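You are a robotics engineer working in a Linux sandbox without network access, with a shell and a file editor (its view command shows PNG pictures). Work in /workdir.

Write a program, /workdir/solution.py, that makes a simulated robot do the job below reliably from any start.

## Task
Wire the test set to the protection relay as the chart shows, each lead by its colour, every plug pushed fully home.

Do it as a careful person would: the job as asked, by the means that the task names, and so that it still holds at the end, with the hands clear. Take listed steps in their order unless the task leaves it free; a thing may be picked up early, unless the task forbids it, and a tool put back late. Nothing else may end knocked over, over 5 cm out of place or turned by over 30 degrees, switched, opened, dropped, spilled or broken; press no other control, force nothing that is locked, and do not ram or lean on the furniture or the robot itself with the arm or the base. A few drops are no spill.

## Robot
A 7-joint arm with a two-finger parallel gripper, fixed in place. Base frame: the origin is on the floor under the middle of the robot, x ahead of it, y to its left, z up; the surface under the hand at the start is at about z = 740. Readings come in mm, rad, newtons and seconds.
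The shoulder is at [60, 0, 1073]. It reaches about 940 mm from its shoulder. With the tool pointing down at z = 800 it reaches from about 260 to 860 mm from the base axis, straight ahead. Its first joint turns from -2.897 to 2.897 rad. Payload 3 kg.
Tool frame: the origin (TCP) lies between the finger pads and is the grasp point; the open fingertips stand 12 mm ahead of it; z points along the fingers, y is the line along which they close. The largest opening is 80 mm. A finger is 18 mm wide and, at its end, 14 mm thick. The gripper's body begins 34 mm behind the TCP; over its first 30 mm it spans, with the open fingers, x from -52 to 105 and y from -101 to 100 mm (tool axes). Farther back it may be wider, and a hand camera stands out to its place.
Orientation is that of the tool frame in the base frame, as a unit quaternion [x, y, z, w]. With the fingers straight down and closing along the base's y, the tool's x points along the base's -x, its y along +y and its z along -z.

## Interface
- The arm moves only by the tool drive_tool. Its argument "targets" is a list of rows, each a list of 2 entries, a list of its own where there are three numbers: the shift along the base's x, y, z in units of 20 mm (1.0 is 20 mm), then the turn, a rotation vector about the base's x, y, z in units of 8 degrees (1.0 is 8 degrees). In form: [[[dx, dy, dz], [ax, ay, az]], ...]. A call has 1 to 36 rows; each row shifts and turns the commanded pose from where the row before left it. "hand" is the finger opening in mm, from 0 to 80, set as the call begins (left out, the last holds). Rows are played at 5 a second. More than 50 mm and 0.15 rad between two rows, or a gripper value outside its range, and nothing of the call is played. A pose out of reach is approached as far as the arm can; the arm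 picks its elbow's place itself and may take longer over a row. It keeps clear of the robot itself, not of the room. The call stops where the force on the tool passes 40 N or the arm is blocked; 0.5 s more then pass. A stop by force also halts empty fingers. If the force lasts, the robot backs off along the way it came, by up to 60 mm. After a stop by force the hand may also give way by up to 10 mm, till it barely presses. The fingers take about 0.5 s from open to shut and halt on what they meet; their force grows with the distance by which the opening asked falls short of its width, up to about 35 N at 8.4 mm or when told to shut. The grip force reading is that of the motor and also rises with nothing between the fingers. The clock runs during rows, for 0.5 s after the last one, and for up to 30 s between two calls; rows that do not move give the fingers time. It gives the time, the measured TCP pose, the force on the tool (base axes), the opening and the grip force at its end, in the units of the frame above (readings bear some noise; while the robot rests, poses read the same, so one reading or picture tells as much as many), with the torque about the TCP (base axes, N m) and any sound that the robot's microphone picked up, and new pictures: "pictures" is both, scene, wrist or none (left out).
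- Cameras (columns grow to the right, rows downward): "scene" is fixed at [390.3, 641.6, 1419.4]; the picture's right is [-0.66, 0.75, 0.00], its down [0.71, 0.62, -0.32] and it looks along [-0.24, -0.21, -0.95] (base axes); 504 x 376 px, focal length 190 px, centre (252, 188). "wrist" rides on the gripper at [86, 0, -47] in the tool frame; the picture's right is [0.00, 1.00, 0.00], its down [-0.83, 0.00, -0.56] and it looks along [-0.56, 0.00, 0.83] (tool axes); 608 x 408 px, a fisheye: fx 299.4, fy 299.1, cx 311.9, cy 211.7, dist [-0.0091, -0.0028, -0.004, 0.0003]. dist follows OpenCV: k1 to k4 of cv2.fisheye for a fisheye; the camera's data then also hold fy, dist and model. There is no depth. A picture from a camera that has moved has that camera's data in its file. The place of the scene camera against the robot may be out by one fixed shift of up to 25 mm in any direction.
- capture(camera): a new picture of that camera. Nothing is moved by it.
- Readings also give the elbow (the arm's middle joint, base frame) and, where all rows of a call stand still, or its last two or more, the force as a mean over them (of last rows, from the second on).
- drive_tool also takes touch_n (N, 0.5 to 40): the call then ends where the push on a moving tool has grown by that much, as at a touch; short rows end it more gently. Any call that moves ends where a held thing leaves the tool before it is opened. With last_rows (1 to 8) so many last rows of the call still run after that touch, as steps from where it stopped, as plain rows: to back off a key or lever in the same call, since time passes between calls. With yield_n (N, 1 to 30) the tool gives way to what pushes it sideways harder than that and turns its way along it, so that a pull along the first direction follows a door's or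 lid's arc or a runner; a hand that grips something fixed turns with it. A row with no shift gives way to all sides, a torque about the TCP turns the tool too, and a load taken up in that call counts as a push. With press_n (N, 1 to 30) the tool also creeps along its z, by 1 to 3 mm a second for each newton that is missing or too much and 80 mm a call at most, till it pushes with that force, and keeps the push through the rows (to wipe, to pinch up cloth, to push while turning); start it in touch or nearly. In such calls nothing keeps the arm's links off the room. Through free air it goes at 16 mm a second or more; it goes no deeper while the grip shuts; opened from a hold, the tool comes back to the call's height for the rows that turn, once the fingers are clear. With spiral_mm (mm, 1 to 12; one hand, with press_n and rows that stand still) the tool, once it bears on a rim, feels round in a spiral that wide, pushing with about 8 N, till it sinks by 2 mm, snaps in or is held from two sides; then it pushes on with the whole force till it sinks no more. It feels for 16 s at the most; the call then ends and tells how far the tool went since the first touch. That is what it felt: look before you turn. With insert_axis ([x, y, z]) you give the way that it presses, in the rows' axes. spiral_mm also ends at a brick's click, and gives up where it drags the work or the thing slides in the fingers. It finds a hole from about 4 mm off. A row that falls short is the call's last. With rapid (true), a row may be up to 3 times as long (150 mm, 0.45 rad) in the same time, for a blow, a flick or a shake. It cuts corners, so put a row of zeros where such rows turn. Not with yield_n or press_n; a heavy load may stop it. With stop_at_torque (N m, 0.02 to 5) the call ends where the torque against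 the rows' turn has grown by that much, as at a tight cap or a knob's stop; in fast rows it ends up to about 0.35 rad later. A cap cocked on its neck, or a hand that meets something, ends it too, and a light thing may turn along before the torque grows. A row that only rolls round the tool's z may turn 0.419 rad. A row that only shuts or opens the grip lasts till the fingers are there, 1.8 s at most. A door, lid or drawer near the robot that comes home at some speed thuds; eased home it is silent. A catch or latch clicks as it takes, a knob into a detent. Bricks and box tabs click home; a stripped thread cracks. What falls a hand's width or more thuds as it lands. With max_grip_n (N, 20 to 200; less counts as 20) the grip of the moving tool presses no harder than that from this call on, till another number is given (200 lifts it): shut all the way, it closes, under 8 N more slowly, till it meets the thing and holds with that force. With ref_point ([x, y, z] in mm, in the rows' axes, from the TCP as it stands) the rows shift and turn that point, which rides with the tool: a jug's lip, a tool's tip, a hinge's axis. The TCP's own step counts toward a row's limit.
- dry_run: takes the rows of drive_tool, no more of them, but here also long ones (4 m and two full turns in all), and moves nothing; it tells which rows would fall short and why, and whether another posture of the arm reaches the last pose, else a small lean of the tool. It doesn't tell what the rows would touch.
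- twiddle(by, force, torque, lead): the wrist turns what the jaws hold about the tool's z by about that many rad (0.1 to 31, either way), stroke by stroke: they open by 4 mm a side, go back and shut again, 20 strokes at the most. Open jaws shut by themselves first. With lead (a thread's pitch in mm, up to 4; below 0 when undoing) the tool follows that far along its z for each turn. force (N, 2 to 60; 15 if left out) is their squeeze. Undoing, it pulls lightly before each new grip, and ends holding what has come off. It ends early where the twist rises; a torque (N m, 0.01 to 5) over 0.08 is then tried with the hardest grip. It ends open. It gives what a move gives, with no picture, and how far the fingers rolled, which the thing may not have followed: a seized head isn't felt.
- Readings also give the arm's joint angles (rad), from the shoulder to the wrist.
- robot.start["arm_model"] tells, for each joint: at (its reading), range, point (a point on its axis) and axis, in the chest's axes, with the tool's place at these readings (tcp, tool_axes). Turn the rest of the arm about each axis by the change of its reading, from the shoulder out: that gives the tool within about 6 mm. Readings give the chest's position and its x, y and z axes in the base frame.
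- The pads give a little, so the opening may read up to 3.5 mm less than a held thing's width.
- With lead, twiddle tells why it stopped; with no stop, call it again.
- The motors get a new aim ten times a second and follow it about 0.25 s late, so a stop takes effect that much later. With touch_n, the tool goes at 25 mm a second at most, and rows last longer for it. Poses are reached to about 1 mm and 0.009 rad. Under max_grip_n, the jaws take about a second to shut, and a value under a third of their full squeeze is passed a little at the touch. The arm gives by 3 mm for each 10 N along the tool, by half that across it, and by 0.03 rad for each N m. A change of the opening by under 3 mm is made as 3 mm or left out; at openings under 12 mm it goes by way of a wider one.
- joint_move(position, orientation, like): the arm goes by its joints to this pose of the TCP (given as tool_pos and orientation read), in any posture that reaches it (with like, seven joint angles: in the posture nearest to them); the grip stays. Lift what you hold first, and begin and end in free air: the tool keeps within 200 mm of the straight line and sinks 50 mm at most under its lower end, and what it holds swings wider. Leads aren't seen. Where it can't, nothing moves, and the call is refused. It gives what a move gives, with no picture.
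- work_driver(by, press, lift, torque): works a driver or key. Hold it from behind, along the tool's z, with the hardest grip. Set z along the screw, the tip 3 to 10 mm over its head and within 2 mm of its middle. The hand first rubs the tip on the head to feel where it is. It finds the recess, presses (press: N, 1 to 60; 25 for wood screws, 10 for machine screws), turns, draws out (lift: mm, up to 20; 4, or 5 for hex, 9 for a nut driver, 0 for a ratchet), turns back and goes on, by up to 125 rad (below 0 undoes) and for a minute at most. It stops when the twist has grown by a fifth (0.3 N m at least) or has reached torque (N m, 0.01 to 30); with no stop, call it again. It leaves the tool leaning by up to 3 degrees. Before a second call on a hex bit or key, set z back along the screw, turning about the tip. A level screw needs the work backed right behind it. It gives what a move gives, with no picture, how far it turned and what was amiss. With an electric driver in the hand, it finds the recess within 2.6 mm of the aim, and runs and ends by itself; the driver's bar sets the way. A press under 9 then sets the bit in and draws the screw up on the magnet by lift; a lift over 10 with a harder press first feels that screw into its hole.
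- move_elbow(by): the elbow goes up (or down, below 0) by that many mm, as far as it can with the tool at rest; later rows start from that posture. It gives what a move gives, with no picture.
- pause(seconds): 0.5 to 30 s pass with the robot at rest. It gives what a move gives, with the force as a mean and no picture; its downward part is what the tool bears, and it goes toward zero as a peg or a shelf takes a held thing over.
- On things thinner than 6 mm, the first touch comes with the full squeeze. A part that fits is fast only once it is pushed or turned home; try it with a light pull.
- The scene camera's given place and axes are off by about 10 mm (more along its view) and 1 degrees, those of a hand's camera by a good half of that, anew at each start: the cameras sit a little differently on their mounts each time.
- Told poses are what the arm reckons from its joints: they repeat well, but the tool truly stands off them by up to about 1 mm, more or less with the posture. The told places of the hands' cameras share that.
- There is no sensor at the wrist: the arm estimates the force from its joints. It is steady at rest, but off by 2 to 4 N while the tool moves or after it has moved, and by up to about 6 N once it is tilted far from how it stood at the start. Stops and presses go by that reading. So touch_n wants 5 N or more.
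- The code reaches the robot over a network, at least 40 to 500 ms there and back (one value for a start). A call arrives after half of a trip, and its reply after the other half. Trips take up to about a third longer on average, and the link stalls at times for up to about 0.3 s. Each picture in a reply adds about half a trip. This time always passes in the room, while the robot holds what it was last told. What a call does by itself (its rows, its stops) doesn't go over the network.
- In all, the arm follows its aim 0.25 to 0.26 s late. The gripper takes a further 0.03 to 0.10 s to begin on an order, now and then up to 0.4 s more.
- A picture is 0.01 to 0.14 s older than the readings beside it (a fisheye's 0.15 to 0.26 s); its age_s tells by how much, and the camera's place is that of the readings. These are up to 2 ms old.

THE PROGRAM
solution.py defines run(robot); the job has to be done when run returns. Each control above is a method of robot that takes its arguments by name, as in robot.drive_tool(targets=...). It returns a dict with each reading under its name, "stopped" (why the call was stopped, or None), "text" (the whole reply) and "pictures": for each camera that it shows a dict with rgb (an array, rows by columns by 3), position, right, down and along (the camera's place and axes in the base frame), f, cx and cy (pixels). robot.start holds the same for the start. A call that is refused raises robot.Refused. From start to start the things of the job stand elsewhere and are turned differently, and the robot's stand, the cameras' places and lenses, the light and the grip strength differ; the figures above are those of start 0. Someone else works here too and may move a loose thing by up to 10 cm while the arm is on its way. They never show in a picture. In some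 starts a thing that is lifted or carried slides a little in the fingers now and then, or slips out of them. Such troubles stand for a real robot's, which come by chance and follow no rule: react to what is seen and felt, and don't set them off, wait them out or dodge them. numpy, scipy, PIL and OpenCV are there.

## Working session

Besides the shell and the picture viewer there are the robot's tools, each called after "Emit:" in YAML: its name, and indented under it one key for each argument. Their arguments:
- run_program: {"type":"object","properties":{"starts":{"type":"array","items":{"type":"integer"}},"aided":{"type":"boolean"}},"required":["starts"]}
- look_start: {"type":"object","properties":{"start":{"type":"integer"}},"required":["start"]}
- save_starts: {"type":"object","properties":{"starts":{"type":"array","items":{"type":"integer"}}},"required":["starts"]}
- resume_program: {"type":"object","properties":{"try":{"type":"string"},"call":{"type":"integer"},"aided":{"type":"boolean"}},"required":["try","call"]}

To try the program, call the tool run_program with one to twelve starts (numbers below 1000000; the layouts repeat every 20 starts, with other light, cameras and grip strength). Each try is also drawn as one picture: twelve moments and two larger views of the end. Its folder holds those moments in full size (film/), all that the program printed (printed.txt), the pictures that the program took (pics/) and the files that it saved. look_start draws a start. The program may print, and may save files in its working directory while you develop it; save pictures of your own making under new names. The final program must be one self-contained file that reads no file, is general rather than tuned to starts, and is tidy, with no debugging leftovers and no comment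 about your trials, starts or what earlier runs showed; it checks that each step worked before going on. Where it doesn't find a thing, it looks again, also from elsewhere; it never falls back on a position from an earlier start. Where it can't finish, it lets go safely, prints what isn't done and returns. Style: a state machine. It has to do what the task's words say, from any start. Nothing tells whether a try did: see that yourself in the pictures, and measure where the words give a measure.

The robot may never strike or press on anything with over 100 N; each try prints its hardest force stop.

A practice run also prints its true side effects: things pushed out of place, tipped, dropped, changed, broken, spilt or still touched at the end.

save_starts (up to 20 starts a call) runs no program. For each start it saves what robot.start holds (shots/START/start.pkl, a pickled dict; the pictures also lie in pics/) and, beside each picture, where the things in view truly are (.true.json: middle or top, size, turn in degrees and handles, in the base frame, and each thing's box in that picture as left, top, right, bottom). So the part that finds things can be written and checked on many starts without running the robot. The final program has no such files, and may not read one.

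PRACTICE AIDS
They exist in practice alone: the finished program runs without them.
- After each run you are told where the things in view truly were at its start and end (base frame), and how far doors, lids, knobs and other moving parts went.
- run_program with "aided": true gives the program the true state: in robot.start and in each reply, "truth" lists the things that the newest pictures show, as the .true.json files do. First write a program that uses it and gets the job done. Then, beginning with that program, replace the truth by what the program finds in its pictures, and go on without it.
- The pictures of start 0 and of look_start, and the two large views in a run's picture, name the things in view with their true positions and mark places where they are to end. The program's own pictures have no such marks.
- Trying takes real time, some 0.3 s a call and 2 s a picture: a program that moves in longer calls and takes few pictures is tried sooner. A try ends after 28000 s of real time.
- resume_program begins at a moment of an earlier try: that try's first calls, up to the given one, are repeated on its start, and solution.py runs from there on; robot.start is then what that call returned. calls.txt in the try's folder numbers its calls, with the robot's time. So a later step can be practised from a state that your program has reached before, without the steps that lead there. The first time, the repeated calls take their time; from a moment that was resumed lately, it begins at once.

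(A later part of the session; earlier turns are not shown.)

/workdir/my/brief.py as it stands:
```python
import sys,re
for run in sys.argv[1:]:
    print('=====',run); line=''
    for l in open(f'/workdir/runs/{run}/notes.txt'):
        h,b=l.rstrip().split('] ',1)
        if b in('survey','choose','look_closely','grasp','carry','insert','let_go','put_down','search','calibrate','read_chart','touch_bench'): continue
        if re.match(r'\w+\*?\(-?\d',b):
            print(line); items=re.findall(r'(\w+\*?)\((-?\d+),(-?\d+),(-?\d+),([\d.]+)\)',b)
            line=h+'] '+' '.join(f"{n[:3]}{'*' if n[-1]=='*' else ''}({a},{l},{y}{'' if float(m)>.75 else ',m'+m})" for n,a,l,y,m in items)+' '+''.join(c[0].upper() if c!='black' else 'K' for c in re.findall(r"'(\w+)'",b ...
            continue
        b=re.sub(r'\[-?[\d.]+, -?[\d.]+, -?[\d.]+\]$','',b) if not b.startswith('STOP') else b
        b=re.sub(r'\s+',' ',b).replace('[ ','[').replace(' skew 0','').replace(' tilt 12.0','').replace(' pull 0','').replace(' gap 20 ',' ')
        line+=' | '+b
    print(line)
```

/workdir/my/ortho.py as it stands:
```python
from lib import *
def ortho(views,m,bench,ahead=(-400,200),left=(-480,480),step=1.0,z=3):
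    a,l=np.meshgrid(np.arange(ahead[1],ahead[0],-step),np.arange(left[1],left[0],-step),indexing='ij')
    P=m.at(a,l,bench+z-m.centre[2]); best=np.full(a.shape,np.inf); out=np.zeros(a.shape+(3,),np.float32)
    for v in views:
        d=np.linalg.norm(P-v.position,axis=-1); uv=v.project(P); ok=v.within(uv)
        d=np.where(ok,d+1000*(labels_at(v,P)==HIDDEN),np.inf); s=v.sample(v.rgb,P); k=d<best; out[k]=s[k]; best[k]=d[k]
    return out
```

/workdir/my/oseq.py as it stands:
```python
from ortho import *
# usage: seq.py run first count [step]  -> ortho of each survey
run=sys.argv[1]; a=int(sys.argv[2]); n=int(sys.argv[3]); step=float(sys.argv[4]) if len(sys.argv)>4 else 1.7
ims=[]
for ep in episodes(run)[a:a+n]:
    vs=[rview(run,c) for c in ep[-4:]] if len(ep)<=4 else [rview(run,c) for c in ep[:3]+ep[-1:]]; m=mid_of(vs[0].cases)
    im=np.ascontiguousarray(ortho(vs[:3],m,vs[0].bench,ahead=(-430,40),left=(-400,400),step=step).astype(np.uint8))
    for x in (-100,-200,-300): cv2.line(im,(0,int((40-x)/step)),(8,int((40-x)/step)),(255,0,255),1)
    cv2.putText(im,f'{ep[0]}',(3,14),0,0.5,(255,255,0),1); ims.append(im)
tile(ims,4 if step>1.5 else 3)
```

View /workdir/my/t.png

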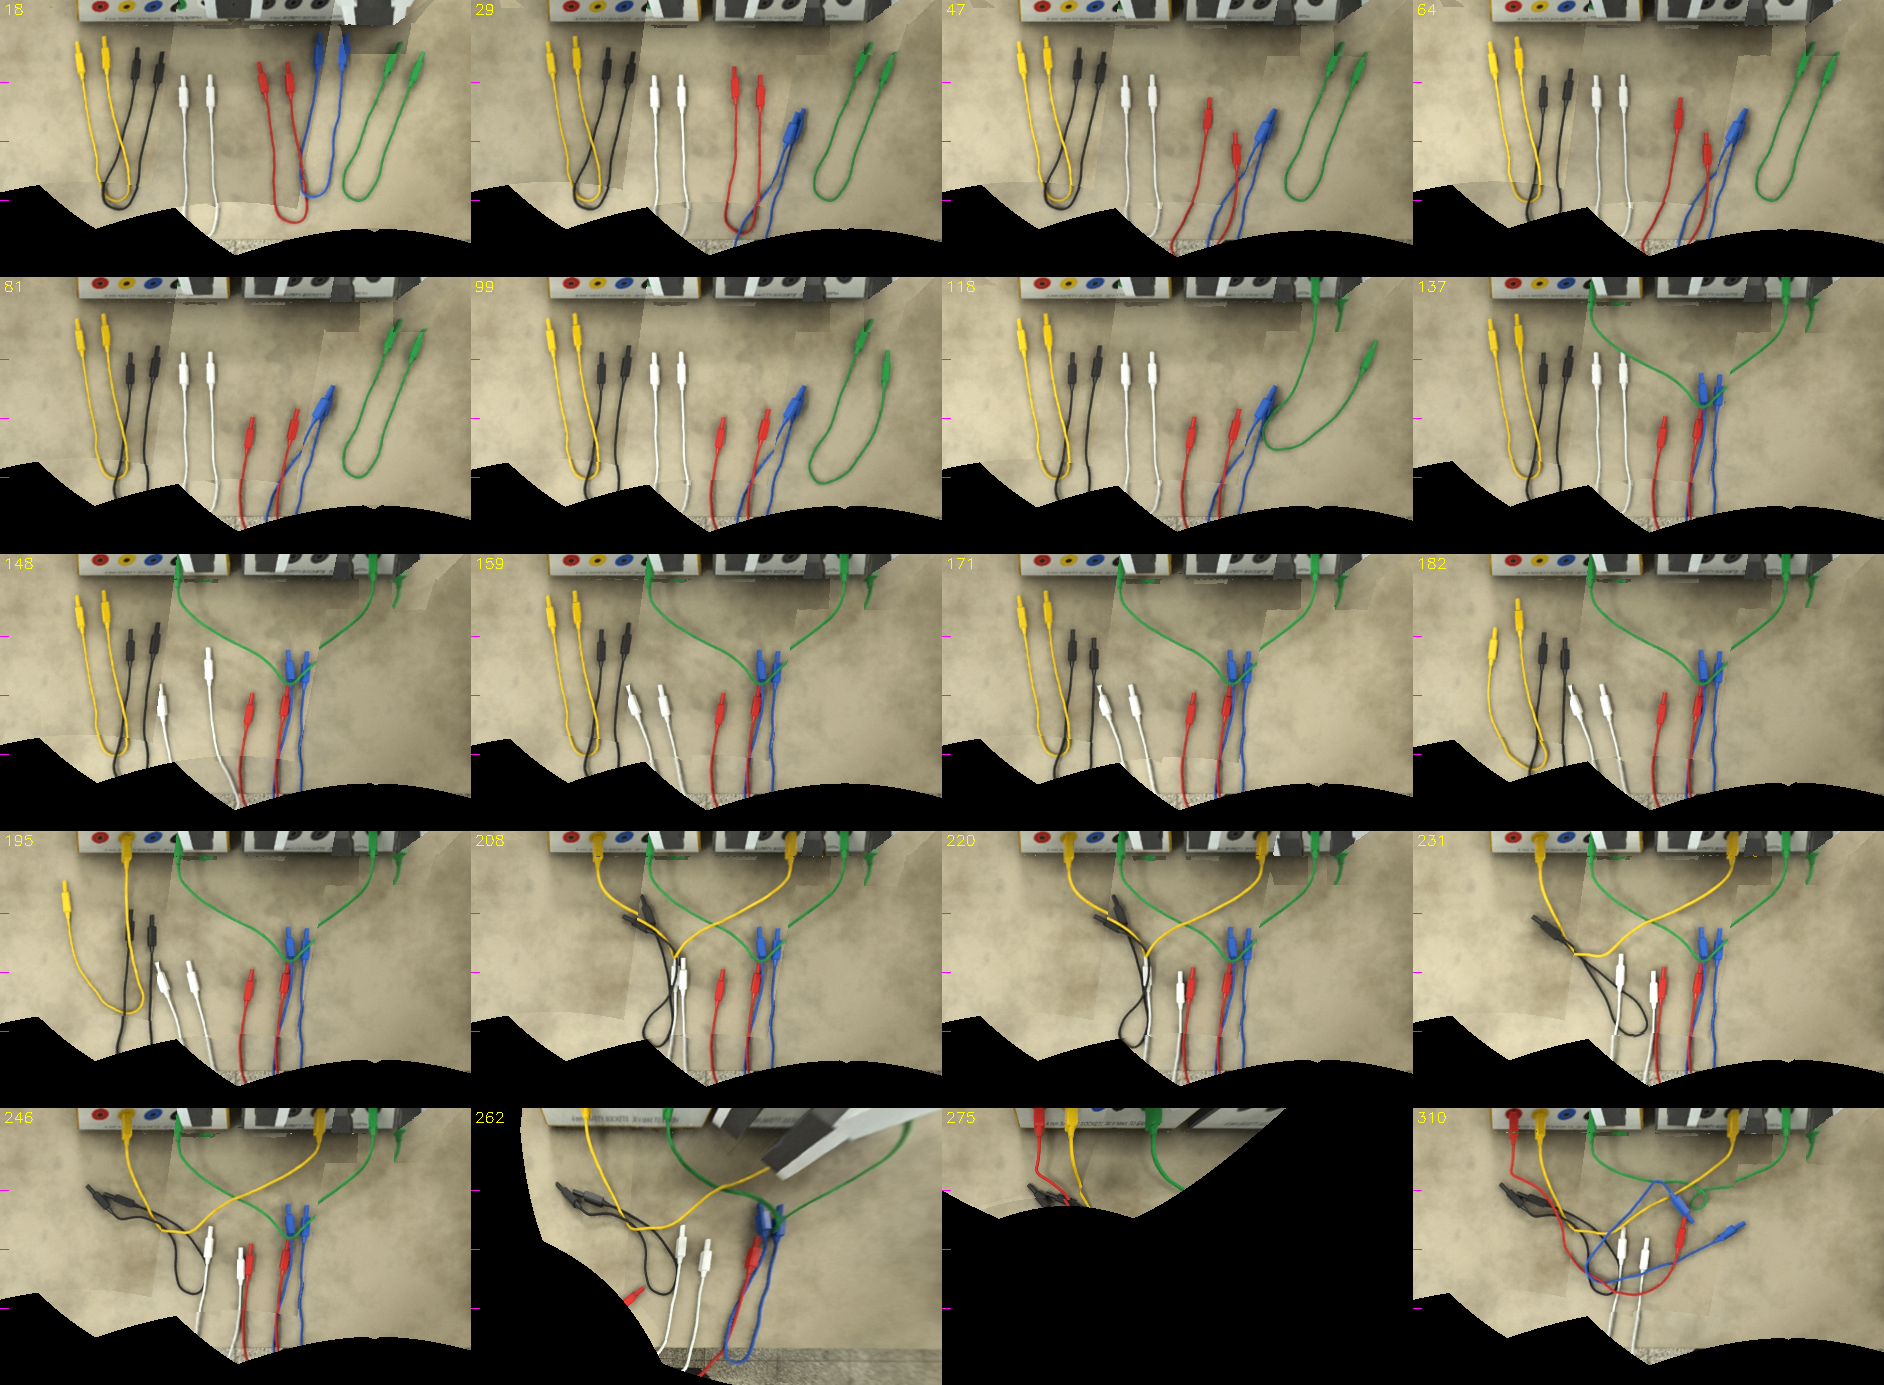

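```bash
cd /workdir; sed -i "s/        if re.match(r'\\\\w+/        if 'out of reach' in b: line+=' OOR'; continue\n&/" my/brief.py; python3 my/brief.py 014_start9 | cut -c1-330 | head -64
```

```text
===== 014_start9
 | [-1.61 -1.7 -0.78 0.24 0.86 0.24] 0.2164276712874749 | !! chart: red to 1, yellow to 3, blue to 5, black to 2, green to 6, white to 4 | bench seen 739.1 felt 740.3 
[19 46s] red*(-92,-69,-11) red*(-95,-25,-13) yel(9,304,32) yel(-18,341,30) blu(-138,-148,31) blu(-117,-186,25) bla(-101,113,-34) bla(-79,151,-37) gre(-115,-261,-2) gre(-113,-302,-4) whi(-80,25,3) whi(-71,68,3) WKYRBG
     | red None [-91.8 -69.1 -39.5] yaw -11 pitch -1 match 0.88 along -10.0 cost 0.2 | short 0.5 gap 20.0  | shut 11.4 | to [-204. -120. -39.] 0 | left [0. 1. 25.] 11.4 
[30 92s] red(-179,-134,-22) red*(-96,-26,-10) yel(8,303,32) yel(-18,341,30) blu(-138,-149,31) blu(-118,-187,25) bla(-101,113,-34) bla(-80,151,-37) gre(-116,-261,-2) gre(-113,-303,-4) whi(-80,25,3) whi(-72,68,3) WKYRBG
     | red None [-95.2 -25.3 -39.7] yaw -10 pitch -1 match 0.90 along -10.0 cost 0.2 | short 0.7 gap 21.3  | shut 11.4 | to [-168. -60. -39.] 0 | left [-0. -0. 25.] 11.4 
[41 133s] red(-141,-70,-27) red(-180,-130,-36) yel(8,303,32) yel(-18,341,30) blu(-117,-186,25) blu(-138,-148,31) bla(-101,113,-34) bla(-80,151,-37) gre(-113,-303,-4) gre(-115,-261,-3) whi(-81,25,4) whi(-71,69,3) WKYRBG
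     | white (5, 1) [-80.9 24.8 -38.2] yaw 4 pitch 0 match 0.88 along -10.0 cost 0.2 | short 0.8 gap 21.3  | shut 11.7 | gap 11.7  | touch [-3.6 -0.6 -0.3] end [1. -0.4 -0.4] snap True gap 11.7 
[54 181s] red*(-107,-115,2) red(-172,-137,-6) yel(8,304,32) yel(-18,342,30) blu(-138,-148,31) blu(-117,-186,25) bla(-101,114,-34) bla(-80,152,-37) gre(-115,-261,-2) gre(-113,-303,-4) whi(-60,76,29) WKYRBG
     | red None [-106.9 -115.6 -39.6] yaw 2 pitch -3 match 0.92 along 21.0 gap 16 cost 9.5 | short 0.9 gap 15.6  | shut 11.4 | to [-228. -12. -39.] 0 | left [1. 0. 25.] 11.4 
[65 232s] red(-168,-128,-21) red(-229,-11,17) yel(9,304,32) yel(-17,342,30) blu(-117,-186,25) blu(-138,-148,30) bla(-101,114,-34) bla(-79,151,-37) gre(-115,-261,-2) gre(-113,-302,-4) whi(-87,70,8) WKYRBG
     | white (5, 0) [-87.3 70.5 -37.9] yaw 8 pitch 0 match 0.87 along -10.0 cost 0.2 | short 1.1 gap 21.3  | shut 11.4 | gap 11.4  | touch [-16.5 -0.4 0. ] end [0.5 -0.3 0.5] snap True gap 11.4 
[78 275s] red(-169,-128,-21) red(-182,-16,2) yel(9,303,32) yel(-17,341,30) blu(-138,-148,30) blu(-117,-186,25) bla(-101,113,-34) bla(-79,151,-37) gre(-113,-303,-4) gre(-115,-261,-2) KYRBG
     | black (3, 1) [-100.4 113.3 -39.5] yaw -34 pitch 0 match 0.82 along -10.0 cost 0.5 | short 0.8 gap 21.3  | shut 11.4 | gap 11.4  | touch [-11.6 -0.1 0. ] end [0.9 -0.3 0. ] snap True gap 11.4 
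[91 325s] red(-169,-128,-21) red(-181,-16,2) yel(8,304,34) yel(-24,337,42) blu(-117,-186,25) blu(-138,-148,30) bla(-40,190,7) gre(-116,-260,-2) gre(-113,-302,-4) KYRBG
     | black (3, 0) [-39.5 189.6 -38.4] yaw 7 pitch -3 match 0.82 along -13.0 skew -8 gap 23 cost 0.8 | short 1.8 gap 21.3  | shut 11.4 | gap 11.4  | touch [-13.8 -0.2 -0.9] end [0.7 -0.1 -0.6] snap True gap 11.4 
[104 369s] red(-168,-128,-21) red(-182,-16,2) yel(-42,317,57) yel(-4,289,55) blu(-117,-186,25) blu(-138,-148,30) gre(-113,-303,-4) gre(-115,-261,-2) YRBG
     | yellow None [-4. 289.5 -39.4] yaw 55 pitch -0 match 0.82 along -266.5 skew -112 tilt 16.0 gap 13 cost 14.0 | short 2.1 gap 13.5  | shut 2.3 | to [-288. 0. -43.] -63 | left [-0. 1. 15.] 2.3 
[115 418s] red(-169,-128,-21) red(-182,-17,2) yel(-152,195,46) yel(-101,151,48) blu(-138,-148,30) blu(-117,-186,25) gre(-113,-302,-4) gre(-115,-261,-3) YRBG
     | yellow (1, 0) [-151.3 195.2 -38.7] yaw 46 pitch -0 match 0.85 along -10.0 cost 0.6 | short 0.5 gap 20.3  | shut 11.4 | gap 11.4  | touch [-5.1 -0.4 -0.5] end [0.4 -0.2 -0.4] snap True gap 11.4 
[128 463s] red(-169,-128,-22) red(-182,-16,2) yel(-93,149,57) blu(-117,-186,25) blu(-138,-148,30) gre(-115,-261,-2) gre(-113,-302,-4) YRBG
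     | yellow (1, 1) [-92.2 148.9 -39.7] yaw 57 pitch -2 match 0.82 along -7.0 skew -25 tilt 20.0 gap 30 cost 4.1 | short 10.8 gap 29.4  | !! yellow lead: the hand met something on its way down
[135 492s] red(-168,-128,-22) red(-182,-16,2) yel(-72,139,44) blu(-117,-186,25) blu(-138,-148,30) gre(-112,-303,-4) gre(-115,-261,-3) YRBG
     | yellow (1, 1) [-72. 139.3 -38.2] yaw 44 pitch -1 match 0.83 along -66.5 skew -9 tilt 16.0 gap 13 cost 11.4 | short 3.1 gap 13.5  | shut 2.1 | to [-192. 120. -43.] 2 | left [-0. -1. 12.] 1.8 
[146 532s] red(-168,-128,-22) red(-182,-16,2) yel(-130,67,-41) blu(-117,-186,25) blu(-138,-148,30) gre(-115,-261,-2) gre(-113,-302,-4) YRBG
     | yellow (1, 1) [-129.3 66.7 -39. ] yaw -41 pitch -2 match 0.82 along -4.0 cost 1.0 | short 0.7 gap 20.0  | shut 11.7 | gap 11.7  | touch [-9.7 -0.6 0.4] end [-0.4 -0.7 -0.6] snap True gap 11.7 
[159 582s] red(-169,-129,-22) red(-182,-17,2) blu(-117,-187,25) blu(-138,-148,30) gre(-115,-261,-2) gre(-113,-303,-4) RBG
     | red (0, 0) [-168.2 -128.3 -38.8] yaw -22 pitch 0 match 0.90 along -10.0 cost 1.6 | short 2.4 gap 21.6  | shut 11.4 | gap 11.4  | touch [-10.1 -0.3 -0.2] end [1. 0.1 0.1] snap True gap 11.4 
[172 638s] red(-179,-13,-3) blu(-138,-148,31) blu(-117,-187,25) gre(-115,-261,-2) gre(-113,-303,-4) RBG
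     | red (0, 1) [-178.1 -13.6 -33.1] yaw -3 pitch -17 match 0.80 along -256.5 skew 74 tilt 16.0 gap 13 cost 14.7 | short 1.1 gap 13.5  | shut 2.9 | to [-180. 228. -43.] 52 | left [-0. -0. 14.] 2.9  | hooked [-1.6 1.1 -6.4] [-68. 225. 169.] | hooked [-2.9 1.8 -6.9] [-65. 231. 163.] | hooked [-3. 0.1 -5.9] [-66. 237. 163.] | hoo
[196 714s] blu(-118,-187,25) blu(-138,-149,30) gre(-113,-303,-4) gre(-116,-261,-2) red(-336,-142,-131,m0.00) RBG
     | !! red lead: no place was found at which it can be taken
[199 725s] red(-183,153,151) blu(-138,-149,30) blu(-117,-187,25) gre(-115,-261,-2) gre(-113,-304,-4) RBG
     | red (0, 1) [-183.4 152.4 -38.8] yaw 151 pitch 1 match 0.86 along -10.0 skew -8 gap 23 cost 1.9 | short 1.2 gap 22.6  | shut 11.4 | gap 11.4  | touch [-17.3 2.1 0.2] end [-7.7 1.9 0.4] snap False gap 11.4  | !! red lead: the plug did not go home | to [-204. -120. -39.] 0 | left [16. 129. 71.] 11.4 
[219 805s] red(-93,-27,-53) blu(-117,-186,25) blu(-138,-149,30) gre(-113,-302,-4) gre(-116,-261,-2) RBG
     | red (0, 1) [-93.7 -27.5 -22.6] yaw -51 pitch -20 match 0.85 along 4.0 skew 8 gap 23 cost 9.4 | short 0.8 gap 21.3  | shut 11.7 | to [-84. -12. -39.] 0 | left [0. 0. 25.] 11.7 
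[232 848s] red(-96,-26,-42) blu(-117,-186,25) blu(-138,-149,30) gre(-115,-261,-2) gre(-113,-302,-4) RBG
     | red (0, 1) [-94.8 -26.1 -29.6] yaw -39 pitch -25 match 0.86 along -13.0 skew 16 gap 26 cost 9.7 | short 1.2 gap 26.5  | shut 10.9 | to [-108. -12. -39.] 0 | left [-0. 1. 24.] 10.9 
[243 884s] red(-94,-10,-16) blu(-138,-148,30) blu(-117,-186,25) gre(-113,-303,-4) gre(-115,-261,-2) RBG
     | red (0, 1) [-91.8 -10.1 -31.5] yaw -16 pitch -20 match 0.81 along -10.0 cost 13.0 | short 0.3 gap 21.1  | shut 10.9 | to [-108. -0. -39.] 0 | left [0. -0. 25.] 10.9 
[254 920s] red(-95,-16,-22) blu(-117,-186,25) blu(-138,-148,31) gre(-116,-261,-2) gre(-113,-302,-4) RBG
     | red (0, 1) [-96.2 -16.2 -29. ] yaw -20 pitch -20 match 0.70 along -18.0 cost 10.8 | short 0.8 gap 21.1  | shut 2.6 | !! red lead: the fingers shut to 3 mm, not on the lead alone
[263 950s] red(-92,-6,-13,m0.75) blu(-138,-148,30) blu(-117,-186,25) gre(-112,-303,-4) gre(-115,-261,-2) RBG
     | red (0, 1) [-89.4 -6.1 -32.3] yaw -15 pitch -17 match 0.82 along -166.5 skew 4 tilt 16.0 gap 13 cost 11.5 | short 0.4 gap 13.5  | shut 0.0 | !! red lead: the fingers shut to 0 mm, not on the lead alone
[272 979s] blu(-118,-185,25) blu(-139,-148,30) gre(-115,-301,-4) gre(-117,-260,-3) BG
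     | blue (2, 1) [-116.8 -186.1 -39.3] yaw 25 pitch -0 match 0.87 along -10.0 cost 0.4 | short 1.7 gap 20.0  | shut 11.4 | gap 11.4  | touch [-4. -0.1 -0.5] end [1.3 -0.2 -0.4] snap True gap 11.4 
[285 1021s] blu(-66,-116,-0) gre(-92,-264,-52) gre(-79,-302,-43) BG
     | blue (2, 0) [-66. -116.5 -39.4] yaw -0 pitch -0 match 0.87 along -86.5 skew 3 tilt 16.0 gap 13 cost 9.9 | short 1.5 gap 13.5  | shut 2.3 | to [-252. -144. -43.] 11 | left [-1. 0. 15.] 2.3 
[296 1062s] blu(-160,-100,18) gre(-87,-265,-35) gre(-70,-305,-29) BG
     | blue (2, 0) [-159.7 -100.4 -39.3] yaw 18 pitch -0 match 0.93 along -10.0 cost 0.7 pull 14 | short 1.3 gap 20.3  | shut 11.4 | gap 11.4  | touch [-11. -0.3 -0.2] end [1.5 -0.2 -0.4] snap True gap 11.4 
[310 1113s] gre(-154,-212,-90) gre(-115,-209,-80) G
     | green (4, 0) [-115. -209.6 -39.3] yaw -80 pitch -1 match 0.93 along -7.0 skew -16 gap 26 cost 3.6 | short 4.7 gap 26.5  | shut 11.4 | gap 11.4  | touch [-9.2 0.1 0. ] end [2. -0.1 0.1] snap True gap 11.4 
[323 1163s] gre(-115,-165,-108) G
     | green (4, 1) [-115.2 -165.5 -34.5] yaw -106 pitch -16 match 0.89 along -1.0 skew 172 gap 23 cost 8.3 | short 0.7 gap 21.3  | shut 11.7 | to [-156. -168. -39.] 125 | left [-0. 0. 25.] 11.7 
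[334 1202s] gre(-131,-175,-96) G
     | green (4, 1) [-130.7 -175.4 -37.7] yaw -95 pitch -8 match 0.93 along -10.0 cost 1.4 | short 0.4 gap 21.1  | shut 11.7 | gap 11.7  | touch [-17.4 0.2 -0.6] end [0.8 -0.7 -1.3] snap True gap 11.7  | relocate | top 0.99 | 0 [0. 0. 0.] 0.0 | top 1.0 | 1 [1. -0.5 0. ] 0.1 | inspect | (0, 0) -0.8 0.88 | (1, 0) -0.6 0.85 | (2, 0
[365 1298s] red(-141,-176,-96,m0.00) R
     | red (0, 1) [-141.2 -175.5 -22.5] yaw -96 pitch 0 match 0.00 along -196.5 skew 92 tilt 16.0 gap 13 cost 26.3 | short 1.7 gap 13.5  | shut 0.0 | !! red lead: the fingers shut to 0 mm, not on the lead alone OOR
[380 1343s] red(-44,-18,-9,m0.00) R
     | red (0, 1) [-44.4 -18.2 -27.5] yaw -9 pitch 0 match 0.00 along -206.5 skew -6 tilt 16.0 gap 13 cost 24.0 | short 1.3 gap 13.0  | shut 0.0 | !! red lead: the fingers shut to 0 mm, not on the lead alone OOR
[395 1388s] red(-56,18,38,m0.00) R
     | red (0, 1) [-56.1 17.6 -32.5] yaw 38 pitch 0 match 0.00 along -216.5 skew -67 tilt 16.0 gap 13 cost 31.3 | short 3.4 gap 14.0  | shut 0.0 | !! red lead: the fingers shut to 0 mm, not on the lead alone OOR
[410 1435s] red(-41,-4,-5,m0.00) R
     | red (0, 1) [-40.6 -4.4 -37.5] yaw -5 pitch 0 match 0.00 along -176.5 skew 55 tilt 16.0 gap 13 cost 33.3 | short 0.4 gap 14.0  | shut 0.0 | !! red lead: the fingers shut to 0 mm, not on the lead alone OOR
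```

```bash
cd /workdir/my; rm -f t.png; python3 oseq.py 014_start9 0 24
```

```text
(no output)
```

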